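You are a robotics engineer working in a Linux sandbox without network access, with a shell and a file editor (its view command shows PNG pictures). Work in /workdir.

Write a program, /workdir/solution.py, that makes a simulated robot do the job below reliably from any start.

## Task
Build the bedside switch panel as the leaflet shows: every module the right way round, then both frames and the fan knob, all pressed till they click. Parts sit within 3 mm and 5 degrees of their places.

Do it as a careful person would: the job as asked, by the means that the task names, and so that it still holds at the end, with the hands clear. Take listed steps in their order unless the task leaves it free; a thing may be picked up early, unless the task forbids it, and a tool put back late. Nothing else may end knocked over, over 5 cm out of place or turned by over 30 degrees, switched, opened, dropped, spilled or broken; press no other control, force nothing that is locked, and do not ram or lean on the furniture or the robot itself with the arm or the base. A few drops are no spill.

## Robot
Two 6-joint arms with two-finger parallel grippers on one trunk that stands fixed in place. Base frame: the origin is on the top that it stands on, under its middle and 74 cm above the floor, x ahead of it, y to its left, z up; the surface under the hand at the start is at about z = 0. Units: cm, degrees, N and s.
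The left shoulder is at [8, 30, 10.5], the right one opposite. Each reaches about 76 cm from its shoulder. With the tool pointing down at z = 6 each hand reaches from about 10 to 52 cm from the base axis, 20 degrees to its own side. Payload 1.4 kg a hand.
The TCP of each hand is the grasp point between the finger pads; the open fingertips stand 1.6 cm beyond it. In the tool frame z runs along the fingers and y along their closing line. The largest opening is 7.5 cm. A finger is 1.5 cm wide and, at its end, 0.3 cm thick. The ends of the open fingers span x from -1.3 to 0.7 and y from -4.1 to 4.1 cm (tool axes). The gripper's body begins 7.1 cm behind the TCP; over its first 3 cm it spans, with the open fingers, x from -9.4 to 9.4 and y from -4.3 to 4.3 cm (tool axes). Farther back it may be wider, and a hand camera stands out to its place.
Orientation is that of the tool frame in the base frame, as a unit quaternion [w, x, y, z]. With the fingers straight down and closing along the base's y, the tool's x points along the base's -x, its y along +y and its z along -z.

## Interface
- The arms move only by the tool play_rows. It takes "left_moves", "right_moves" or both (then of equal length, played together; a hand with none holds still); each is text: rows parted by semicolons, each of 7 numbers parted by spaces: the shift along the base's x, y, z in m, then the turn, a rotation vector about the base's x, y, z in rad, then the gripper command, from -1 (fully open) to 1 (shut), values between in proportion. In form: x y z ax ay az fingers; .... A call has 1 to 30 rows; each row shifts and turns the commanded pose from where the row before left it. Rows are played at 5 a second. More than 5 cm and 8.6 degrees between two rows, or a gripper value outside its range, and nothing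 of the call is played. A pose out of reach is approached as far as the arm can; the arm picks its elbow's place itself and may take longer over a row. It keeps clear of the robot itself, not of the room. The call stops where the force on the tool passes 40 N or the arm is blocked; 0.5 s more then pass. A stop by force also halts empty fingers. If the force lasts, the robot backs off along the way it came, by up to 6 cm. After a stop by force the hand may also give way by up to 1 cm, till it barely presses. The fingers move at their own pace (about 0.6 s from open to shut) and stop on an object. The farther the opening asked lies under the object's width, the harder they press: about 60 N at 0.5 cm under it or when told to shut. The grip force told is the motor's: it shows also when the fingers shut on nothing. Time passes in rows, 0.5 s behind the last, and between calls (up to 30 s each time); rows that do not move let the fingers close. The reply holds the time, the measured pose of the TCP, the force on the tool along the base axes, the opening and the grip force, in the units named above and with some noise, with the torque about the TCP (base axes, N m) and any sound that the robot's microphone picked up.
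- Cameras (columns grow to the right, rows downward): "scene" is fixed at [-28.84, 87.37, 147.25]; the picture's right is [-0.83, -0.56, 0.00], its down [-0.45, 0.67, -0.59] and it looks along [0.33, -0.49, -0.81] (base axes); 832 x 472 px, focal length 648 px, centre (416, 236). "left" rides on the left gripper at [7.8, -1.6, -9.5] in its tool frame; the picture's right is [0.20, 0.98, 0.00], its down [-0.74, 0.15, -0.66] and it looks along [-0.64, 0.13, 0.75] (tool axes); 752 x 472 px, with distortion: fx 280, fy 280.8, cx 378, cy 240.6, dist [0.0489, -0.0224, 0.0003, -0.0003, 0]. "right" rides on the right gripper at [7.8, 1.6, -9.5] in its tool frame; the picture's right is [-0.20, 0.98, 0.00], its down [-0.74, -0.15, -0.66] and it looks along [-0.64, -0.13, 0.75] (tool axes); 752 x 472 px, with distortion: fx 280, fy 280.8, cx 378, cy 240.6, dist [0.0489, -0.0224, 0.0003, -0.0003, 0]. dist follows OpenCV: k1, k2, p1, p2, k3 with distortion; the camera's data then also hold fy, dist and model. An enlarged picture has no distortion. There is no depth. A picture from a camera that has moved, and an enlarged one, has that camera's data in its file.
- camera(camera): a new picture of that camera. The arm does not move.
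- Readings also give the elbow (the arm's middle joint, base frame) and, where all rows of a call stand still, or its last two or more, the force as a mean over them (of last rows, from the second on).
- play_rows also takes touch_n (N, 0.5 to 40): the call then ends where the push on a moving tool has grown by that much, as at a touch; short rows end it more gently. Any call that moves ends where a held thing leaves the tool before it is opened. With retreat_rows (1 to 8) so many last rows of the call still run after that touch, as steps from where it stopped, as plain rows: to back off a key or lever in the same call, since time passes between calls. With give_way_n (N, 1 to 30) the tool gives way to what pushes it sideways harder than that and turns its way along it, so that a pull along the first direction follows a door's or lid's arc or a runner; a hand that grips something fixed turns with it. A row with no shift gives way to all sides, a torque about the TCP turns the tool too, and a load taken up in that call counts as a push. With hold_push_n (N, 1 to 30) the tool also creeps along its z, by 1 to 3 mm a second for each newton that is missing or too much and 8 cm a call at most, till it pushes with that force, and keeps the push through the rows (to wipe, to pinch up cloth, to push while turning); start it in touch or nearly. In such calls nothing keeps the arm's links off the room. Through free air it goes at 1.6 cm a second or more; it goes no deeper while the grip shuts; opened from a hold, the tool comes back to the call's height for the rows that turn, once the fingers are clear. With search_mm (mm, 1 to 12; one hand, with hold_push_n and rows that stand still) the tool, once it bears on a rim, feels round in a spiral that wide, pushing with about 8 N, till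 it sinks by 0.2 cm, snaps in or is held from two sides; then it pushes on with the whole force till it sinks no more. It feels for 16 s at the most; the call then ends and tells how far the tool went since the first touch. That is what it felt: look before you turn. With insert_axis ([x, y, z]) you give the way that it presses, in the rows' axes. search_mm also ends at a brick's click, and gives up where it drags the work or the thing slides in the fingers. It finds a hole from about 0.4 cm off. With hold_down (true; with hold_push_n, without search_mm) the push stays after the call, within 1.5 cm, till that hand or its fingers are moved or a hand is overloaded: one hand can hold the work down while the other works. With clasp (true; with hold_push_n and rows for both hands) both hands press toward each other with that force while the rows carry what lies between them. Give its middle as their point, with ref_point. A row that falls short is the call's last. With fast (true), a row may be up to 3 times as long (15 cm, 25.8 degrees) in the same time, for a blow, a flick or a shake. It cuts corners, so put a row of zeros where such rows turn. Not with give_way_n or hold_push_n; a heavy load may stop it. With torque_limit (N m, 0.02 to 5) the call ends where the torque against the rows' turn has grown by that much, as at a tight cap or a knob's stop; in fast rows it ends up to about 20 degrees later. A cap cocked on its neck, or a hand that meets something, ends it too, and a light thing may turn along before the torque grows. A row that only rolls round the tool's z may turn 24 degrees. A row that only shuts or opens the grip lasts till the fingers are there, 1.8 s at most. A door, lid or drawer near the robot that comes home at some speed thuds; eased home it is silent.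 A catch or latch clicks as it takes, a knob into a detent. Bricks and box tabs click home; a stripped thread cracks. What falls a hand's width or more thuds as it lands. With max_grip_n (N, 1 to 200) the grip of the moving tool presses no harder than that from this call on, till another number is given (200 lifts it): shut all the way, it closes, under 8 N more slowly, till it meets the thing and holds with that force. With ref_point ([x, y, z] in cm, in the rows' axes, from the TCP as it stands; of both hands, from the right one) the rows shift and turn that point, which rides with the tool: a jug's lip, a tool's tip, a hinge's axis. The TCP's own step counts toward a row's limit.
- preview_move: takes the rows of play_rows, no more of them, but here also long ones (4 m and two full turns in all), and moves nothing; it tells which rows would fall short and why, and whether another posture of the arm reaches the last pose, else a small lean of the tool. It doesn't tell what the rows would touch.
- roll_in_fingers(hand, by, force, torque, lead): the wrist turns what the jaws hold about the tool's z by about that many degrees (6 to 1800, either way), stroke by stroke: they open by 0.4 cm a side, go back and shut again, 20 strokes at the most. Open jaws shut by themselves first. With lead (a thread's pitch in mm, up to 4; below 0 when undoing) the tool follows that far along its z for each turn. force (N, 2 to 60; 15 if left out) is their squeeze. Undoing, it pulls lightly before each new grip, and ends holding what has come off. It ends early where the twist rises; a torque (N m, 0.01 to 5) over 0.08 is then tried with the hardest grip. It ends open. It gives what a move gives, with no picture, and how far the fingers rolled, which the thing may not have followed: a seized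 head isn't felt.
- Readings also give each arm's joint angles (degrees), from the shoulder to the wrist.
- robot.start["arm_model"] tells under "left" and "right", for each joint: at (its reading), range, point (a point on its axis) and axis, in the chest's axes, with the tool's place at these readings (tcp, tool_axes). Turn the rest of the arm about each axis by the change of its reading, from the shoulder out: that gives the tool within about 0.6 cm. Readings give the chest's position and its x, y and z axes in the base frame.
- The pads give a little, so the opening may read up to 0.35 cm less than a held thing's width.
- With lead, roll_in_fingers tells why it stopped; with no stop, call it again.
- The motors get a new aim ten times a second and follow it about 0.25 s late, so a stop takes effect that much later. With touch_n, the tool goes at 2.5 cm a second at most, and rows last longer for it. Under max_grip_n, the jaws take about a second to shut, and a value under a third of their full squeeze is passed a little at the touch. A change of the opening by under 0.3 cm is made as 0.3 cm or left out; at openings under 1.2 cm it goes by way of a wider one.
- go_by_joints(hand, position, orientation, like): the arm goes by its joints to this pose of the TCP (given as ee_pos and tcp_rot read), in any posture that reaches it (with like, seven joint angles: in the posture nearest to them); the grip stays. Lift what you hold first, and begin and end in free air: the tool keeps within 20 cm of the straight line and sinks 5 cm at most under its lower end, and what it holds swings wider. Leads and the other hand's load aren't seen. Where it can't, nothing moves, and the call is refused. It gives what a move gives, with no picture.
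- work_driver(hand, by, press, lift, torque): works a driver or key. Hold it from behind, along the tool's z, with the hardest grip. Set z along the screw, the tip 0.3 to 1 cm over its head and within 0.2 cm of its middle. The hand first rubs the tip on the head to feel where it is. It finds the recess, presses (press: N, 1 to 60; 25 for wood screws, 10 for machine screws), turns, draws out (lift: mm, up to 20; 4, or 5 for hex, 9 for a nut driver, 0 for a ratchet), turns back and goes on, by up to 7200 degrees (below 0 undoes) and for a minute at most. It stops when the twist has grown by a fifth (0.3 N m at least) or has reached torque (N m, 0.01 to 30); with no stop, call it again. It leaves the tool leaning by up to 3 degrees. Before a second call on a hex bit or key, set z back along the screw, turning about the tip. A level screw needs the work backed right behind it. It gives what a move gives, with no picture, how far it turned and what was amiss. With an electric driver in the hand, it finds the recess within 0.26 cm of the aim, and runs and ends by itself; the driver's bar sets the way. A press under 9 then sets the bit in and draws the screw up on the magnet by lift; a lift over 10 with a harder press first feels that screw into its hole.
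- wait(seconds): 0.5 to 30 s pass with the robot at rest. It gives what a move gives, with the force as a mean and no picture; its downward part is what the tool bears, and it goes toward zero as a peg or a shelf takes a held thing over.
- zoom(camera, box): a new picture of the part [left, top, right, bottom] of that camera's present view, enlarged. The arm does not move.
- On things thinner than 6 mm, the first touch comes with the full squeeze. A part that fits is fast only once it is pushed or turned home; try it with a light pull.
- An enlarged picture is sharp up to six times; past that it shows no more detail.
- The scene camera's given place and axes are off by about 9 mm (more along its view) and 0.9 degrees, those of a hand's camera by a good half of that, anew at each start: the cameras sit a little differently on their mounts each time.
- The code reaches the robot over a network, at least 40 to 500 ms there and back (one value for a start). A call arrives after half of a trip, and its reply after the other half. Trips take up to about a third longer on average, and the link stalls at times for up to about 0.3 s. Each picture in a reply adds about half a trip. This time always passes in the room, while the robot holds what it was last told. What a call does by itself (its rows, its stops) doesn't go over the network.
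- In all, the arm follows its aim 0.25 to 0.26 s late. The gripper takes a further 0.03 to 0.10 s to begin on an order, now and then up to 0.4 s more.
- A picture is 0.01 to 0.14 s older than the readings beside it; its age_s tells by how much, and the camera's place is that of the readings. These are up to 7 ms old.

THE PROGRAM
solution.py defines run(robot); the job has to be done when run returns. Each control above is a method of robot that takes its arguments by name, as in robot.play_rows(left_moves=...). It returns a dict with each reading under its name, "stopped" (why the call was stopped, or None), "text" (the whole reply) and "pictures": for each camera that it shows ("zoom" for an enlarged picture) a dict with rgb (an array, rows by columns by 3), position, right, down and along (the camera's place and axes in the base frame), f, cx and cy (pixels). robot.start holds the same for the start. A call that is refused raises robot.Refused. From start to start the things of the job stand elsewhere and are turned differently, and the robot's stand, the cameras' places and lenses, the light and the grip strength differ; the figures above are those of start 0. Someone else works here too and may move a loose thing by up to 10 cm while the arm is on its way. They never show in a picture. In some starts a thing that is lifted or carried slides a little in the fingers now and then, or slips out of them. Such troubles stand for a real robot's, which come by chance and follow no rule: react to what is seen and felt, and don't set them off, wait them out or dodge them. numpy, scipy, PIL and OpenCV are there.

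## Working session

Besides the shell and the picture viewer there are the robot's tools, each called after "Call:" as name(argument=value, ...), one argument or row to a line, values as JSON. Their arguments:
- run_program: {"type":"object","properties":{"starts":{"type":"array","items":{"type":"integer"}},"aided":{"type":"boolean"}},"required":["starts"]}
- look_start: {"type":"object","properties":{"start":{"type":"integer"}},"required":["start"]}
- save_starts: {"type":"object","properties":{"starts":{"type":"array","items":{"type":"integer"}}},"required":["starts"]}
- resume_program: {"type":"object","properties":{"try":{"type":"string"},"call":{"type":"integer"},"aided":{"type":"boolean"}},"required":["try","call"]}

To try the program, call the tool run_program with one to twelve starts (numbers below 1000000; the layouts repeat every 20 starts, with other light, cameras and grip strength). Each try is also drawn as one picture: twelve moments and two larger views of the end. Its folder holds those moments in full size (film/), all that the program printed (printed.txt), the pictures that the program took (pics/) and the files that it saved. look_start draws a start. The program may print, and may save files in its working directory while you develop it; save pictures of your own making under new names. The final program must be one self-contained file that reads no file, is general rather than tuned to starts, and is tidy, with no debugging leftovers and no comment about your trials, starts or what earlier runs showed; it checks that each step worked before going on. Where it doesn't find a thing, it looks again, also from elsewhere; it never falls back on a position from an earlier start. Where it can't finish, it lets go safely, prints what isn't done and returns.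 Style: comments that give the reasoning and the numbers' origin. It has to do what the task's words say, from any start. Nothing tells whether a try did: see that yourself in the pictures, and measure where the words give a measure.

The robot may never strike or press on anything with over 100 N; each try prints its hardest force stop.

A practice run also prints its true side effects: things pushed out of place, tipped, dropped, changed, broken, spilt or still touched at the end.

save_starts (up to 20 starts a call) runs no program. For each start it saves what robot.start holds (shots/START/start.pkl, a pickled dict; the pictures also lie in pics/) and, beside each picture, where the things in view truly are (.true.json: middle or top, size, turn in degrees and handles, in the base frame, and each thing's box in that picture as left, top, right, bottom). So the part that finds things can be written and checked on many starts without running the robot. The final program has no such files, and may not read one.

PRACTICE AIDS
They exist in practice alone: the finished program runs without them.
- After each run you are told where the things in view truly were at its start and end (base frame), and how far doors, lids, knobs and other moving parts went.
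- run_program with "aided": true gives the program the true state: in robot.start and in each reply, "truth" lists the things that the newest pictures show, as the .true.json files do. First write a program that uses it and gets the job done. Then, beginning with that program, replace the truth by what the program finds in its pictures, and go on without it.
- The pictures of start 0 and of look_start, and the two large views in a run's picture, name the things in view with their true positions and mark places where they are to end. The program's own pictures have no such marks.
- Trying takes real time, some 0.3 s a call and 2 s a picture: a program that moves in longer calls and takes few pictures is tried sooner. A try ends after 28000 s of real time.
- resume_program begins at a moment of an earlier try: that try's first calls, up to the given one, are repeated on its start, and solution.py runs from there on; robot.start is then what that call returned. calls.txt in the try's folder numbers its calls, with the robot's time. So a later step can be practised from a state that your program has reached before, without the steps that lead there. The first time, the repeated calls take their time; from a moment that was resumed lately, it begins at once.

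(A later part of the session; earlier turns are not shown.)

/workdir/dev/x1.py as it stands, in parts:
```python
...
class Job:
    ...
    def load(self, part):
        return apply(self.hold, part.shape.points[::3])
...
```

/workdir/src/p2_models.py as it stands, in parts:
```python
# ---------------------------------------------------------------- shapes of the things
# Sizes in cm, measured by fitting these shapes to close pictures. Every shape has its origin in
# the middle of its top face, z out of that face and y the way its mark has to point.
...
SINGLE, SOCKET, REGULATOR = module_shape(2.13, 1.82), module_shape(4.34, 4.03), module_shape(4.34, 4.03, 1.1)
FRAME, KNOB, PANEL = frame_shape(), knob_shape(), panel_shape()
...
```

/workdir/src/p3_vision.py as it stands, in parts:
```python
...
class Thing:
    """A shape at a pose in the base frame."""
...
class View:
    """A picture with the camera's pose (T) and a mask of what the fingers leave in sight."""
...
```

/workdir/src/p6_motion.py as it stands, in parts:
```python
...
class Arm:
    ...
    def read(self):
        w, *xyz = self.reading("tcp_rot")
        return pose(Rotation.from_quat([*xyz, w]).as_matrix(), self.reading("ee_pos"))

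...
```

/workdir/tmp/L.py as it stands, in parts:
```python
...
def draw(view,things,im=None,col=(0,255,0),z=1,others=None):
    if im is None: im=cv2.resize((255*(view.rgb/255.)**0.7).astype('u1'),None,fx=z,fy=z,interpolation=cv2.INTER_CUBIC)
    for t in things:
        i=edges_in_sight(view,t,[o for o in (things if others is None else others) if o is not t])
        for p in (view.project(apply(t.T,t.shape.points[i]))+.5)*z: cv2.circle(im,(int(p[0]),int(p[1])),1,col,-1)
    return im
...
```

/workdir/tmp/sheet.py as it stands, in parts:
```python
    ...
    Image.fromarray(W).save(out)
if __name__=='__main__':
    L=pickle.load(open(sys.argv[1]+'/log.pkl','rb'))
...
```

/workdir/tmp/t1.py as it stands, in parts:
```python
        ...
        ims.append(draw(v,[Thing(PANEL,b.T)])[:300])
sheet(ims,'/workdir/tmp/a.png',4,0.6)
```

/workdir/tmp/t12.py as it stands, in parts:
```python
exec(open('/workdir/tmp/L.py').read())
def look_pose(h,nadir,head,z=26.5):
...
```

Call:
run_program(
  starts=[0],
  aided=true,
)

```text
start 0: the program ran to its end; ended at 201 s after 133 calls; force stops 1, the hardest at 40 N; side effects: panel frame is still touched; picture: runs/011_start0/film.png
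truly, at the start (base frame, cm): switch panel middle [32.8, 4.7, 2.1], turned -94.0 degrees; lamp switch middle [30.0, -31.3, 1.8], turned -161.0 degrees; lamp switch middle [33.1, 36.7, 1.8], turned -60.0 degrees; fan regulator middle [33.9, -22.6, 3.0], turned -90.0 degrees; privacy switch middle [25.0, 26.1, 1.8], turned -163.0 degrees; lamp switch middle [27.2, 21.6, 2.5], turned -90.0 degrees; charger module middle [25.8, 40.1, 1.7], turned 98.0 degrees; service switch middle [28.2, -22.4, 1.8], turned -73.0 degrees; blank module middle [34.1, 22.2, 1.8], turned -26.0 degrees; lamp switch middle [37.0, -12.1, 1.8], turned -159.0 degrees; socket module middle [34.5, 29.6, 2.5], turned -148.0 degrees; cover frame middle [44.7, 28.6, 2.1], turned -90.0 degrees; cover frame middle [43.4, -20.6, 2.1], turned -90.0 degrees; fan knob middle [27.8, -13.9, 1.7], turned 12.0 degrees; parts board middle [36.2, 28.6, 0.8], turned -90.0 degrees; parts board middle [34.9, -20.6, 0.8], turned -90.0 degrees
truly, at the end (base frame, cm): switch panel middle [29.0, -9.1, 2.1], turned -58.0 degrees; lamp switch middle [32.4, -42.3, 1.8], turned -148.0 degrees; lamp switch middle [33.1, 36.7, 1.8], turned -60.0 degrees; fan regulator middle [32.7, -6.8, 4.2], turned -59.0 degrees; privacy switch middle [25.0, 26.1, 1.8], turned -163.0 degrees; lamp switch middle [39.3, -2.9, 1.0], turned 44.0 degrees; charger module middle [25.8, 40.1, 1.7], turned 98.0 degrees; service switch middle [29.2, -34.3, 1.8], turned -59.0 degrees; blank module middle [34.1, 22.2, 1.8], turned -26.0 degrees; lamp switch middle [34.7, -22.9, 1.8], turned -140.0 degrees; socket module middle [34.5, 29.6, 2.5], turned -148.0 degrees; cover frame middle [40.7, -0.9, 3.6], turned -105.0 degrees; cover frame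 middle [43.3, -28.8, 2.1], turned -76.0 degrees; fan knob middle [26.7, -25.5, 1.7], turned 26.0 degrees; parts board middle [35.3, -31.6, 0.8], turned -75.0 degrees; leaflet middle [62.1, -5.9, 13.3], turned -90.0 degrees
3.63] F [0.9, -0.8, 0.0] w 5.7 59.4  {"left joints allow a turn about the tool's z of": [230.0, -10.0], 'stops so far': '1, the hardest at 40 N'}
    #125 t181 {'left_moves': 1} p [39.12, 1.23, 13.42] F [-0.5, -0.6, 1.2] w 5.7 60.2  {"left joints allow a turn about the tool's z of": [230.0, -10.0], 'stops so far': '1, the hardest at 40 N'}
    #126 t182 {'left_moves': 1} p [39.09, 1.23, 13.27] F [0.5, 0.0, -0.5] w 5.7 60.0  {"left joints allow a turn about the tool's z of": [230.0, -10.0], 'stops so far': '1, the hardest at 40 N'}
    #127 t183 {'left_moves': 1} p [39.24, 1.23, 13.37] F [1.8, -1.3, 0.8] w 5.7 60.2  {"left joints allow a turn about the tool's z of": [230.0, -10.0], 'stops so far': '1, the hardest at 40 N'}
    #128 t184 {'left_moves': 6, 'touch_n': 6} p [39.17, 1.15, 11.5] F [0.1, 0.3, 0.4] w 5.7 59.3  {"left joints allow a turn about the tool's z of": [230.0, -10.0], 'stops so far': '1, the hardest at 40 N'}
  touch [ 0.03 -0.   -0.16 -0.36  0.09 -0.3 ] time: 184.4
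    #129 t196 {'left_moves': 10, 'hold_push_n': 12, 'insert_axis': [0.03088061368651916, -0.009224881798042983, -0.999480509691988], 'search_mm': 4} p [39.55, -0.11, 6.27] F [0.6, 1.0, 4.4] w 5.7 59.9  {'left_mean force': [0.57, 0.76, 4.81], 'right_mean force': [-0.03, 0.04, -0.05], "left joints allow a turn about the tool's z of": [230.0, -10.0], 'the left tool went since the first touch': [0.47, -0.64, -2.79], 'stops so far': '1, the hardest at 40 N'}
  push [  2.25   0.31  -5.72  -3.45 -12.7   -1.36] ["left joints allow a turn about the tool's z of: [230.0, -10.0]", 'the left tool went since the first touch: [0.47, -0.64, -2.79]', 'stops so far: 1, the hardest at 40 N']
    #130 t199 {'left_moves': 10, 'hold_push_n': 25, 'insert_axis': [0.03088061368651916, -0.009224881798042983, -0.999480509691988]} p [40.63, -0.64, 4.53] F [-0.9, 3.0, 16.1] w 5.7 59.8  {'left_mean force': [-0.08, 2.85, 13.4], 'right_mean force': [0.05, -0.15, 0.12], "left joints allow a turn about the tool's z of": [230.0, -10.0], 'stops so far': '1, the hardest at 40 N'}
  push [  2.86   1.62  -7.65  -0.98 -14.54  -1.3 ] ["left joints allow a turn about the tool's z of: [230.0, -10.0]", 'stops so far: 1, the hardest at 40 N']
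    #131 t200 {'left_moves': 5} p [40.6, -0.05, 4.81] F [3.8, -0.4, 3.4] w 5.7 59.3  {"left joints allow a turn about the tool's z of": [230.0, -10.0], 'stops so far': '1, the hardest at 40 N'}
  seated 0.0 0 [ 0. -0.  0. -0.  0.  0.] panel moved [-0.18  0.04  0.13  0.15 -0.43 -0.26]
```

```bash
cd /workdir && sed -E 's/\{"(left|right) joints allow[^]]*\],?//; s/.stops so far.*//' runs/011_start0/printed.txt | cut -c1-330 | head -90
```

```text
cwd /workdir/runs/011_start0 True 2
    #1 t1 {'left_moves': 2} p [35.08, 26.85, 18.02] F [1.5, -0.4, 0.8] w 7.51 0.2  }
    #3 t3 {'left_moves': 6} p [26.53, 26.08, 17.8] F [0.1, -0.3, 1.7] w 7.51 0.0  }
    #5 t5 {'left_moves': 6} p [20.36, 27.07, 17.31] F [1.0, 0.5, 0.7] w 7.51 0.0  }
    #7 t8 {'left_moves': 6} p [14.76, 11.13, 18.6] F [1.9, -1.0, 0.8] w 7.51 0.1  }
    #9 t9 {'left_moves': 4} p [21.86, 3.6, 17.93] F [-1.3, 0.9, -1.1] w 7.51 0.0  }
    #11 t10 {'left_moves': 2} p [28.31, 4.53, 18.13] F [-2.1, 2.0, -2.3] w 7.51 0.1  }
    #13 t13 {'left_moves': 6} p [25.11, 8.7, 17.49] F [-0.1, -0.7, 1.1] w 7.51 0.1  }
    #15 t15 {'left_moves': 6} p [29.36, 7.96, 17.65] F [-1.8, 0.8, -1.0] w 7.51 0.0  }
    #17 t17 {'left_moves': 6} p [32.46, 23.93, 18.43] F [0.4, -0.7, 1.1] w 7.51 0.1  }
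    #19 t19 {'left_moves': 8} p [24.15, 33.94, 16.0] F [0.8, 0.0, 1.1] w 7.51 0.0  }
    #20 t20 {'right_moves': 2} p [34.85, -27.07, 17.69] F [2.3, 0.7, 0.8] w 7.51 0.1  }
    #22 t23 {'right_moves': 6} p [26.99, -25.95, 18.1] F [2.2, -0.2, 2.1] w 7.51 0.1  }
    #24 t25 {'right_moves': 6} p [20.25, -27.11, 17.42] F [-1.0, -0.2, -1.6] w 7.51 0.0  }
    #26 t27 {'right_moves': 6} p [14.73, -11.01, 18.58] F [0.1, -2.4, -3.1] w 7.51 0.0  }
    #28 t29 {'right_moves': 4} p [21.93, -3.46, 17.98] F [-2.1, -2.8, -2.7] w 7.51 0.1  }
    #30 t30 {'right_moves': 2} p [28.17, -4.54, 18.07] F [-2.5, -2.1, -1.9] w 7.51 0.0  }
    #32 t32 {'right_moves': 6} p [25.32, -8.79, 17.47] F [3.2, 2.4, 3.5] w 7.51 0.0  }
    #34 t34 {'right_moves': 6} p [29.14, -8.11, 17.58] F [-1.3, 0.1, -1.9] w 7.51 0.1  }
    #36 t36 {'right_moves': 6} p [32.4, -23.71, 18.5] F [-2.0, -1.1, -1.5] w 7.51 0.2  }
    #38 t39 {'right_moves': 8} p [24.24, -34.07, 15.95] F [0.2, 0.2, -0.4] w 7.51 0.0  }
calib [8, 5]
regulator #39 right True 14 15 [ 33.95 -22.68   3.99] [37.11  4.4   5.2 ]
    #40 t45 {'right_moves': 12} p [33.51, -23.67, 8.89] F [-2.5, -1.4, -1.4] w 5.59 0.0  }
  pre 0.78 84 [-0.17 -0.09  0.    1.75  1.04 -0.53]
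    #42 t47 {'right_moves': 3} p [33.95, -23.34, 4.65] F [0.5, 0.8, 1.6] w 5.59 0.1  }
  at grasp [ 0.03 -0.24 -0.2   0.4  -0.11 -0.47]
    #43 t49 {'right_moves': 2} p [33.89, -23.2, 4.62] F [1.2, 0.5, 2.3] w 4.4 59.6  {'left_mean force': [0.3, 0.16, 0.24], 'right_mean force': [0.58, -0.06, 1.78], "right joints allow a turn about the tool's z of": [200.0, -40.0]}
    #44 t50 {'right_moves': 2} p [33.74, -23.19, 8.51] F [-0.5, 0.0, -1.7] w 4.4 60.0  }
    #45 t52 {'right_moves': 7} p [37.58, 3.27, 10.46] F [-3.8, -2.6, -2.1] w 4.4 59.8  }
  hand 0.81 74 [-0.09  0.18  0.04 -0.29 -0.85  0.35] in tool [-0.12  0.    0.76] [ 0.   -1.    0.01]
  panel 0.89 141 [-0.18 -0.27  0.01 -0.36  0.2   0.03] part-seat [ 0.13  0.42  4.51 -0.14 -0.66  0.54]
    #47 t53 {'right_moves': 2} p [37.35, 3.35, 8.35] F [3.2, 2.4, 3.9] w 4.4 60.0  }
  off [ 0.15 -0.19  0.26 -0.09  0.4   0.39]
    #48 t54 {'right_moves': 1} p [37.14, 3.42, 8.51] F [1.2, 0.0, 0.2] w 4.4 59.2  }
    #49 t55 {'right_moves': 1} p [37.09, 3.45, 8.63] F [-1.0, -0.7, -1.3] w 4.4 60.0  }
    #50 t56 {'right_moves': 1} p [37.17, 3.52, 8.8] F [4.5, 3.9, 1.5] w 4.4 60.4  }
    #51 t57 {'right_moves': 1} p [37.17, 3.31, 8.6] F [1.6, 2.4, 1.1] w 4.4 60.2  }
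  off [ 0.12 -0.02 -0.01 -0.13 -0.1   0.16]
  hand 0.79 73 [ 0.01 -0.02 -0.01  0.14 -0.2  -0.01] in tool [-0.1   0.02  0.77] [ 0.   -1.    0.01]
  panel 0.91 117 [-0.2  -0.28  0.05 -0.48  0.32  0.06] part-seat [ 0.15  0.    2.63  0.08 -0.22 -0.15]
    #53 t58 {'right_moves': 1} p [37.09, 3.36, 8.61] F [-0.6, -0.8, -0.6] w 4.4 59.7  }
    #54 t59 {'right_moves': 1} p [37.22, 3.5, 8.58] F [1.1, 0.7, 0.4] w 4.4 60.1  }
    #55 t60 {'right_moves': 1} p [37.24, 3.48, 8.57] F [0.6, 1.3, 0.1] w 4.4 60.3  }
    #56 t60 {'right_moves': 1} p [37.14, 3.46, 8.71] F [-3.7, -2.6, -1.7] w 4.4 59.9  }
    #57 t63 {'right_moves': 10, 'touch_n': 6} p [37.14, 3.48, 6.24] F [-1.7, -1.8, -0.3] w 4.4 60.6 stopped in row 10 (right hand): the force on the tool changed by as much as was asked; the commanded pose now lies on the row's line, as far along as the tool got  'stopped in row 10 (right hand)': "the force on the tool changed b
  touch [-0.01 -0.03  0.27 -0.14  0.01  0.05] time: 63.4
    #58 t73 {'right_moves': 10, 'hold_push_n': 12, 'insert_axis': [-0.03808842519090342, -0.0040098477335471835, -0.9992663273560412], 'search_mm': 4} p [37.12, 3.49, 6.1] F [0.7, 1.1, -2.6] w 4.4 59.8 stopped in row 10 (right hand): it sank and bears again, or is held from two sides; the commanded pose is now the measured one {
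  push [-0.03 -0.05  0.14 -0.5   0.99 -0.05] ["right joints allow a turn about the tool's z of: [160.0, -80.0]", 'the right tool went since the first touch: [-0.02, 0.0, -0.11]', 'heard: snap', 'stopped in row 10 (right hand): it sank and bears again, or is held from two sides; the commanded pose is now the measured one']
    #59 t75 {'right_moves': 10, 'hold_push_n': 25, 'insert_axis': [-0.03808842519090342, -0.0040098477335471835, -0.9992663273560412]} p [36.97, 3.54, 5.84] F [-2.0, -1.9, 17.2] w 4.4 59.5  {'left_mean force': [-0.2, 0.03, 0.08], 'right_mean force': [1.4, 0.14, 14.11], "right joints allow a turn about the tool's z of": [160.0, -
  push [-0.09 -0.18 -0.06  0.77  3.47  0.1 ] ["right joints allow a turn about the tool's z of: [160.0, -80.0]", 'heard: pop']
    #60 t77 {'right_moves': 5} p [37.01, 3.38, 7.15] F [-3.2, -3.2, -0.6] w 5.59 0.0   'heard': 'snap'}
  seated 0.69 61 [-0.   -0.01  0.08 -0.14  0.73 -0.2 ] panel moved [-0.07 -0.16 -0.27 -0.16 -0.32  0.25]
  truth {'name': 'fan regulator', 'centre': [37.1, 4.4, 4.2], 'size': [4.4, 4.5, 4.4], 'yaw': -94.0, 'tilt': 0, 'foot_top_z': [2.0, 6.4]}
lamp #62 left True 0 0 [27.29 21.62  4.02] [37.09  7.95  5.2 ]
    #63 t81 {'right_moves': 12} p [24.02, -33.75, 14.6] F [3.3, 0.0, 1.1] w 5.59 0.1  }
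    #64 t84 {'left_moves': 12} p [27.44, 21.24, 8.98] F [1.7, -0.9, 1.1] w 5.59 0.1  }
  pre 0.92 71 [ 0.14 -0.17 -0.02  0.2   2.64 -0.8 ]
    #66 t85 {'left_moves': 3} p [27.31, 21.04, 4.74] F [-0.7, -0.1, 0.4] w 5.59 0.1  }
  at grasp [ 0.    0.02 -0.08 -0.17 -0.12  0.55]
    #67 t87 {'left_moves': 2} p [27.3, 21.08, 4.7] F [0.4, -0.3, 1.0] w 4.4 59.8  {'left_mean force': [0.67, -0.17, 0.54], 'right_mean force': [0.62, 0.03, 0.22], "left joints allow a turn about the tool's z of": [50.0, -190.0]}
    #68 t88 {'left_moves': 2} p [27.27, 21.15, 8.69] F [-0.6, 1.6, -1.8] w 4.4 59.9  }
    #69 t90 {'left_moves': 4} p [37.51, 7.41, 10.75] F [-3.0, 2.9, -1.7] w 4.4 59.8  }
  hand 0.91 64 [ 0.01 -0.04  0.05 -0.02 -2.06 -0.24] in tool [-0.06 -0.06  0.64] [0.01 1.   0.  ]
  panel 0.95 111 [ 0.42  0.05 -0.06 -0.05  0.02 -0.35] part-seat [-0.28  0.01  4.78  0.53 -2.01  0.27]
    #71 t92 {'left_moves': 3} p [37.42, 7.13, 8.82] F [0.1, -0.1, -0.4] w 4.4 59.8  }
  off [ 0.03 -0.05 -0.16  0.29 -0.22  0.14]
    #72 t92 {'left_moves': 1} p [37.42, 7.07, 8.48] F [2.3, -1.8, -0.3] w 4.4 59.8  }
    #73 t93 {'left_moves': 1} p [37.53, 7.17, 8.45] F [2.7, -2.4, 1.4] w 4.4 59.8  }
    #74 t94 {'left_moves': 1} p [37.37, 7.08, 8.43] F [-0.4, 0.8, 0.4] w 4.4 59.8  }
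    #75 t95 {'left_moves': 1} p [37.44, 7.19, 8.52] F [-2.1, 2.7, -2.1] w 4.4 59.7  }
  off [ 0.08 -0.03  0.14  0.22  0.19 -0.18]
  hand 0.88 63 [-0.08 -0.11  0.14 -0.02  4.16 -0.29] in tool [ 0.02 -0.16  0.5 ] [0.   1.   0.01]
  panel 0.94 70 [ 0.34  0.08 -0.01 -0.1   0.13 -0.38] part-seat [-0.09 -0.17  2.65 -0.18  4.24 -0.08]
    #77 t96 {'left_moves': 1} p [37.61, 7.11, 8.71] F [3.1, -2.8, 0.9] w 4.4 60.4  }
    #78 t97 {'left_moves': 1} p [37.61, 7.19, 8.61] F [-1.4, 1.8, -1.7] w 4.4 59.3  }
    #79 t98 {'left_moves': 1} p [37.64, 7.09, 8.63] F [-0.3, -0.3, 1.5] w 4.4 59.9  }
    #80 t99 {'left_moves': 1} p [37.61, 7.13, 8.54] F [-0.6, 0.3, -0.4] w 4.4 59.8  }
    #81 t100 {'left_moves': 9, 'touch_n': 6} p [37.54, 7.17, 8.17] F [-0.7, 0.1, -1.1] w 4.4 59.7 stopped in row 6 (left hand): the force on the tool changed by as much as was asked; the commanded pose now lies on the row's line, as far along as the tool got  'stopped in row 6 (left hand)': "the force on the tool changed by as m
  touch [-0.04 -0.08  2.28  0.18  0.   -0.05] time: 100.5
    #82 t106 {'left_moves': 10, 'hold_push_n': 12, 'insert_axis': [0.021568527162885646, -0.011594791684910401, -0.9997001347613229], 'search_mm': 4} p [37.6, 7.21, 6.83] F [-0.3, -1.0, -1.1] w 4.4 60.0 stopped in row 10 (left hand): it sank and bears again, or is held from two sides; the commanded pose is now the measured one {
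  push [-0.08 -0.01  0.94  0.66  0.33 -0.05] ["left joints allow a turn about the tool's z of: [60.0, -180.0]", 'the left tool went since the first touch: [0.08, 0.1, -1.3]', 'stopped in row 10 (left hand): it sank and bears again, or is held from two sides; the commanded pose is now the measured one']
    #83 t108 {'left_moves': 10, 'hold_push_n': 25, 'insert_axis': [0.021568527162885646, -0.011594791684910401, -0.9997001347613229]} p [37.49, 7.28, 6.62] F [-2.3, -0.5, 17.2] w 4.4 60.0  {'left_mean force': [0.09, -2.5, 15.81], 'right_mean force': [-0.16, 0.03, -0.06], "left joints allow a turn about the tool's z of": [60.0, -
  push [-0.14 -0.11  0.7   2.78 -0.28  0.3 ] ["left joints allow a turn about the tool's z of: [60.0, -180.0]"]
    #84 t109 {'left_moves': 5} p [37.45, 7.31, 6.08] F [-0.1, -0.4, -0.3] w 5.59 0.0 stopped in row 1 (left hand): the force on the tool passed its limit at 40 N (the readings are from after the stop); the commanded pose is now the measured one  
  seated 0.71 30 [ 0.01 -0.06 -0.31  0.64  0.04 -0.69] panel moved [ 0.1   0.04 -0.03  0.13 -0.18  0.08]
  truth {'name': 'lamp switch', 'centre': [37.4, 7.7, 4.5], 'size': [2.2, 4.5, 3.3], 'yaw': -94.0, 'tilt': 4, 'foot_top_z': [2.7, 6.3]}
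frame #86 left True 0 0 [44.8  28.58  2.43] [36.89  4.25  5.  ]
    #87 t115 {'left_moves': 24} p [44.88, 28.53, 7.43] F [1.1, 0.0, 0.1] w 6.89 0.0   
  pre 0.89 198 [-0.09 -0.07 -0.13  0.99  0.58  0.42]
```

View /workdir/runs/011_start0/film.png

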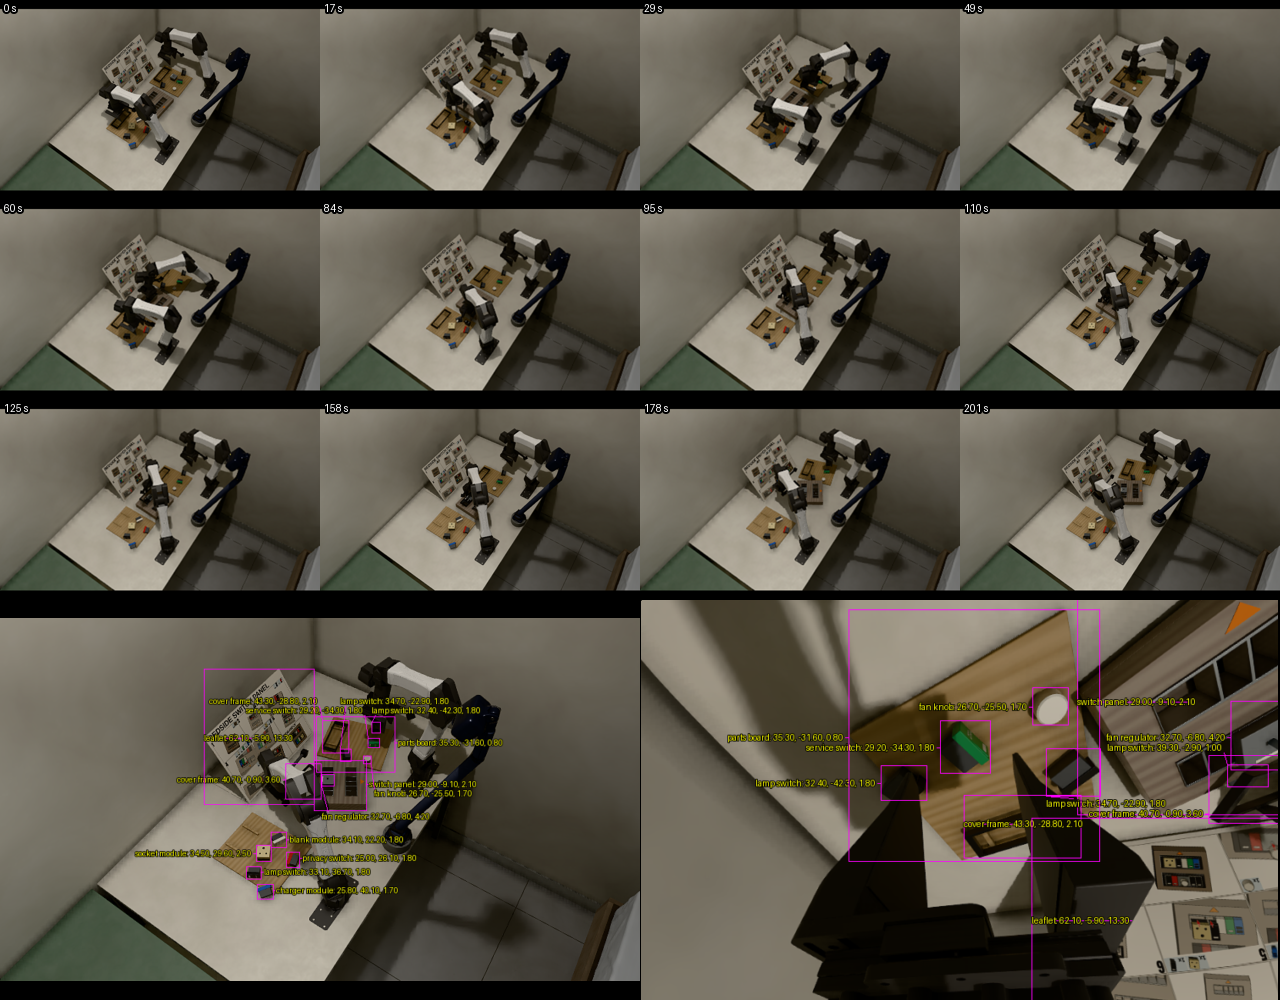

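```bash
cd /workdir && sed -E 's/\{?"(left|right) joints allow[^]]*\],?//g; s/.stops so far.*//; s/.(left|right)_mean force[^]]*\],?//g; s/.insert_axis[^]]*\],?//' runs/011_start0/printed.txt | cut -c1-260 | sed -n 91,135p; python3 - <<'EOF'
import pickle
L=pickle.load(open('/workdir/runs/011_start0/log.pkl','rb'))['log']
for e in L:
    if e['n'] in (59,60,63): print(e['n'],e['kw'] if e['n']!=63 else '','\n',e['reply']['text'],'\n')
EOF
```

```text
    #89 t117 {'left_moves': 3} p [44.51, 28.69, 3.52] F [0.5, -0.1, 1.2] w 6.89 0.1   
  at grasp [ 0.04  0.02 -0.29 -0.35 -0.12 -0.02]
    #90 t118 {'left_moves': 2} p [44.52, 28.68, 3.42] F [-0.2, -0.5, 1.2] w 5.7 60.1  {   
    #91 t120 {'left_moves': 2} p [44.29, 28.57, 7.05] F [-2.9, 0.1, -1.6] w 5.7 60.7   
    #92 t125 {'left_moves': 24} p [37.36, 4.05, 10.85] F [-4.1, 4.1, -2.4] w 5.7 59.9   
  hand 0.87 185 [ 0.08  0.1  -0.02 -0.15 -0.09  0.1 ] in tool [ 0.03 -0.11  0.96] [ 0. -1. -0.]
  panel 0.87 171 [ 0.06 -0.05 -0.05 -0.13  0.2  -0.14] part-seat [ 0.39 -0.07  4.74  0.13  0.2   0.63]
    #94 t127 {'left_moves': 4} p [37.32, 3.6, 7.9] F [-1.0, 0.1, 0.1] w 5.7 59.9   
  off [-0.07  0.08 -0.08  0.29 -0.19  0.18]
    #95 t128 {'left_moves': 1} p [37.16, 3.7, 7.47] F [1.3, -1.3, 0.3] w 5.7 59.5   
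    #96 t129 {'left_moves': 1} p [37.18, 3.71, 7.75] F [-0.9, 0.6, -0.3] w 5.7 60.1   
    #97 t129 {'left_moves': 1} p [37.27, 3.83, 7.73] F [-2.3, 2.7, -2.3] w 5.7 60.0   
    #98 t130 {'left_moves': 1} p [37.3, 3.46, 8.11] F [-1.8, 2.4, -2.2] w 5.7 60.3   
  off [-0.2   0.07 -0.29 -0.45 -0.26  0.11]
  hand 0.87 185 [ 0.01 -0.07  0.04  0.29  0.11 -0.03] in tool [ 0.05 -0.04  0.92] [ 0.   -1.   -0.01]
  panel 0.91 148 [ 0.11 -0.   -0.03 -0.    0.03 -0.02] part-seat [-0.16 -0.11  2.   -0.03  0.19 -0.26]
    #100 t131 {'left_moves': 1} p [37.15, 3.58, 7.51] F [2.9, -2.6, 1.0] w 5.7 60.3   
    #101 t132 {'left_moves': 1} p [37.15, 3.69, 7.54] F [-0.7, 2.4, -0.4] w 5.7 59.8   
    #102 t133 {'left_moves': 1} p [37.21, 3.6, 7.85] F [1.7, -1.4, 1.1] w 5.7 60.1   
    #103 t134 {'left_moves': 1} p [37.22, 3.68, 7.83] F [0.9, 0.4, -0.8] w 5.7 59.8   
    #104 t136 {'left_moves': 6, 'touch_n': 6} p [37.27, 3.59, 6.42] F [0.8, -0.4, 0.4] w 5.7 59.9   
  touch [-0.04 -0.07  0.31 -0.36  0.18  0.15] time: 135.8
    #105 t153 {'left_moves': 10, 'hold_push_n': 12,  'search_mm': 4} p [37.4, 3.64, 6.09] F [-2.1, 1.3, 9.0] w 5.7 60.2  {   'the left tool went since the first touch': [0.1, 0.0, -0.02], 
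  push [ 0.02 -0.16 -0.    1.92  0.06  0.33] [", 'the left tool went since the first touch: [0.1, 0.0, -0.02]', 
    #106 t156 {'left_moves': 10, 'hold_push_n': 25, } p [37.34, 3.63, 5.76] F [0.9, -2.8, 21.3] w 5.7 59.6  {   'heard': 'snap', 
  push [ 0.   -0.11 -0.34  1.03  0.13  0.32] [", 'heard: snap', 
    #107 t158 {'left_moves': 5} p [37.31, 3.79, 5.91] F [-2.8, 2.2, 2.3] w 6.89 0.0   
  seated 0.82 129 [-0.07 -0.02 -0.07  0.7  -0.13  0.2 ] panel moved [-0.11  0.03 -0.07 -0.16 -0.18  0.26]
  truth {'name': 'fan regulator', 'centre': [37.2, 4.4, 4.2], 'size': [4.4, 4.5, 4.4], 'yaw': -94.0, 'tilt': 0, 'foot_top_z': [2.0, 6.4]}
  truth {'name': 'cover frame', 'centre': [37.2, 4.4, 4.5], 'size': [15.6, 5.8, 1.0], 'yaw': 86.0, 'tilt': 0, 'foot_top_z': [4.0, 5.0]}
knob #109 left True -5 -5 [ 27.86 -14.     2.58] [36.88  4.14  7.1 ]
    #110 t161 {'left_moves': 12} p [29.84, -11.14, 7.08] F [1.9, 11.1, 0.4] w 5.83 60.0   'heard': 'pop', 
  pre 0.35 21 [-0.08  0.13 -0.08 -0.77  0.92 -0.78]
    #112 t163 {'left_moves': 5} p [29.4, -11.69, 6.98] F [5.1, 3.7, 6.7] w 5.83 60.2  {'left hand out of reach, approached as far as the arm can': 'row 3 (row 3: joint 6 at its end (1 is at the shoulder); short by 0.3 cm and 2.0 degrees)',  
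  at grasp [ 1.84 -3.06 -3.57  6.18  2.95 -4.92]
    #113 t164 {'left_moves': 2} p [29.38, -11.68, 6.94] F [3.5, 8.2, 4.5] w 5.83 59.7  {   
    #114 t165 {'left_moves': 3} p [28.69, -13.63, 8.43] F [1.8, 12.6, -3.7] w 5.81 60.2   
    #115 t169 {'left_moves': 30} p [28.42, -8.74, 10.82] F [-2.6, 8.5, -10.4] w 5.7 60.1  {'left hand out of reach, approached as far as the arm can': 'row 14 (row 14: joint 4 at its end (1 is at the shoulder); short by 0.4 cm and 8.0 degrees)',  
    #116 t170 {'left_moves': 3} p [28.52, -8.69, 11.0] F [-1.8, -0.2, -3.0] w 5.7 60.0  {'left hand out of reach, approached as far as the arm can': 'row 1 (row 1: joint 4 at its end (1 is at the shoulder); short by 0.8 cm and 6.0 degrees)',  
  hand 0.26 28 [-0.25  0.09 -0.09 -0.47 -1.02 -0.1 ] in tool [-2.5   3.26  3.59] [-0.17 -0.98  0.08]
  panel 0.1 90 [-0.3   0.01  0.09 -0.08  0.04  0.12] part-seat [  15.01   -3.39    0.61    8.76   26.24 -161.53]
    #118 t171 {'left_moves': 29} p [30.26, -8.9, 11.66] F [-1.7, -1.6, 3.6] w 5.7 60.2  {'left hand out of reach, approached as far as the arm can': 'row 4 (row 4: joint 4 at its end (1 is at the shoulder); short by 0.4 cm and 2.0 degrees)',  
  off [ 11.78   6.66   2.61  -9.94 -13.41 146.13]
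    #119 t173 {'left_moves': 19} p [33.91, -8.05, 11.91] F [-0.5, 3.5, 2.3] w 5.7 60.2  {'left hand out of reach, approached as far as the arm can': 'row 5 (row 5: joint 4 at its end (1 is at the shoulder); short by 1.3 cm and 8.0 degrees)',  
    #120 t177 {'left_moves': 16} p [39.7, 0.96, 11.97] F [3.2, -2.0, 1.0] w 5.7 60.3   
59 {'right_moves': '0.00000 0.00000 0.00000 0.00000 0.00000 0.00000 1.00000; 0.00000 0.00000 0.00000 0.00000 0.00000 0.00000 1.00000; 0.00000 0.00000 0.00000 0.00000 0.00000 0.00000 1.00000; 0.00000 0.00000 0.00000 0.00000 0.00000 0.00000 1.00000; 0.00000 0.00000 0.00000 0.00000 0.00000 0.00000 1.00000; 0.00000 0.00000 0.00000 0.00000 0.00000 0.00000 1.00000; 0.00000 0.00000 0.00000 0.00000 0.00000 0.00000 1.00000; 0.00000 0.00000 0.00000 0.00000 0.00000 0.00000 1.00000; 0.00000 0.00000 0.00000 0.00000 0.00000 0.00000 1.00000; 0.00000 0.00000 0.00000 0.00000 0.00000 0.00000 1.00000', 'hold_push_n': 25, 'insert_axis': [-0.03808842519090342, -0.0040098477335471835, -0.9992663273560412]} 
 time: 75.2
left_ee_pos: [24.11, 33.92, 15.97]
left_tcp_rot: [0.025, -0.001, 1.0, 0.001]
left_wrist_force: [-0.2, 0.0, -0.3]
left_mean force: [-0.2, 0.03, 0.08]
left_moment: [0.01, 0.02, 0.03]
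left_grip_width: 7.51
left_grip_force: 0.1
left_joint angles: [-10.2, -11.6, 0.0, 106.6, 82.1, 89.6, -10.1]
left_elbow: [2.7, 29.41, 36.39]
right_ee_pos: [36.97, 3.54, 5.84]
right_tcp_rot: [0.12, -0.654, 0.738, 0.117]
right_wrist_force: [-2.0, -1.9, 17.2]
right_mean force: [1.4, 0.14, 14.11]
right_moment: [-0.19, 0.38, 0.06]
right_grip_width: 4.4
right_grip_force: 59.5
right_joint angles: [46.0, 36.4, 0.0, 71.1, 57.5, 77.7, -35.4]
right_elbow: [18.3, -17.29, 31.79]
right joints allow a turn about the tool's z of: [160.0, -80.0]
chest position: [0.0, 0.01, 10.5]
chest axes: [[1.0, 0.0, 0.0002], [0.0, 1.0, 0.0], [-0.0002, 0.0, 1.0]]
heard: pop 

60 {'right_moves': '0.00000 0.00000 0.00000 0.00000 0.00000 0.00000 -0.48533; 0.00000 0.00000 0.00000 0.00000 0.00000 0.00000 -0.48533; 0.00000 0.00000 0.00000 0.00000 0.00000 0.00000 -0.48533; 0.00003 0.00003 0.02152 0.00008 -0.00008 0.00000 -0.48533; -0.00002 -0.00002 0.02152 0.00002 -0.00002 0.00000 -0.48533'} 
 time: 77.1
left_ee_pos: [24.11, 33.92, 15.97]
left_tcp_rot: [0.025, -0.001, 1.0, 0.001]
left_wrist_force: [0.4, -0.3, -0.7]
left_moment: [0.0, 0.02, 0.02]
left_grip_width: 7.51
left_grip_force: 0.1
left_joint angles: [-10.2, -11.6, 0.0, 106.6, 82.1, 89.6, -10.1]
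left_elbow: [2.7, 29.41, 36.39]
right_ee_pos: [37.01, 3.38, 7.15]
right_tcp_rot: [0.114, -0.654, 0.74, 0.11]
right_wrist_force: [-3.2, -3.2, -0.6]
right_moment: [0.01, -0.01, 0.0]
right_grip_width: 5.59
right_grip_force: 0.0
right_joint angles: [46.1, 36.9, 0.0, 67.1, 61.8, 78.5, -35.5]
right_elbow: [18.38, -17.09, 31.6]
right joints allow a turn about the tool's z of: [160.0, -80.0]
chest position: [0.0, 0.01, 10.5]
chest axes: [[1.0, 0.0, 0.0], [0.0, 1.0, 0.0], [0.0, 0.0, 1.0]]
heard: snap 

63  
 time: 80.7
left_ee_pos: [24.11, 33.92, 15.97]
left_tcp_rot: [0.025, -0.001, 1.0, 0.001]
left_wrist_force: [-0.5, 0.2, 0.6]
left_moment: [0.02, -0.02, 0.0]
left_grip_width: 7.51
left_grip_force: 0.1
left_joint angles: [-10.2, -11.6, 0.0, 106.6, 82.1, 89.6, -10.1]
left_elbow: [2.7, 29.41, 36.39]
right_ee_pos: [24.02, -33.75, 14.6]
right_tcp_rot: [0.002, 0.025, 1.0, 0.017]
right_wrist_force: [3.3, 0.0, 1.1]
right_moment: [0.01, -0.05, -0.01]
right_grip_width: 5.59
right_grip_force: 0.1
right_joint angles: [-11.5, -9.4, 0.0, 108.4, 81.1, 88.0, -8.6]
right_elbow: [3.7, -29.5, 36.5]
right joints allow a turn about the tool's z of: [140.0, -120.0]
chest position: [0.0, 0.01, 10.5]
chest axes: [[1.0, 0.0, 0.0], [0.0, 1.0, 0.0], [0.0, 0.0, 1.0]] 
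```

```bash
cd /workdir && export OMP_NUM_THREADS=1 && cat tmp/sheet.py && cat > tmp/show.py <<'EOF'
exec(open('/workdir/tmp/L.py').read())
SH={'socket':SOCKET,'regulator':REGULATOR,'frame':FRAME,'knob':KNOB,'panel':PANEL}
def logview(e):
    pic=list(e['reply']['pictures'].values())[0];h=e['kw']['camera']
    v=View(pic,h,e['read'][h+'_grip_width']);v.T=e.get('view',v.T);return v
if __name__=='__main__':
    D=pickle.load(open(f'/workdir/runs/{sys.argv[1]}/log.pkl','rb'));ims=[]
    for e in D['log']:
        if e['n'] in map(int,sys.argv[3:]):
            v=logview(e);im=draw(v,[Thing(SH.get(k,SINGLE),T) for k,T in e.get('things',[])] if sys.argv[2]=='1' else [])
            cv2.putText(im,str(e['n']),(5,20),0,.7,(255,255,0),2);ims.append(im)
    if len(ims)%2: ims.append(0*ims[0])
    cv2.imwrite('/workdir/tmp/a.png',np.concatenate([np.concatenate(ims[i:i+2],1) for i in range(0,len(ims),2)])[...,::-1])
EOF
python3 tmp/show.py 011_start0 1 65 70 76 85 52 108
```

```text
import pickle,sys,numpy as np,cv2
from PIL import Image
def sheet(ims,out,cols,scale):
    ims=[cv2.resize(i,None,fx=scale,fy=scale,interpolation=cv2.INTER_AREA) if scale!=1 else i for i in ims]
    h=max(i.shape[0] for i in ims);w=max(i.shape[1] for i in ims)
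    W=np.zeros((h*((len(ims)+cols-1)//cols),w*cols,3),'u1')
    for k,i in enumerate(ims): W[(k//cols)*h:(k//cols)*h+i.shape[0],(k%cols)*w:(k%cols)*w+i.shape[1]]=i
    Image.fromarray(W).save(out)
if __name__=='__main__':
    L=pickle.load(open(sys.argv[1]+'/log.pkl','rb'))
    sheet([e['pic']['rgb'] for e in L if e['tag']==sys.argv[2]][:int(sys.argv[5])],'tmp/a.png',int(sys.argv[3]),float(sys.argv[4]))
```

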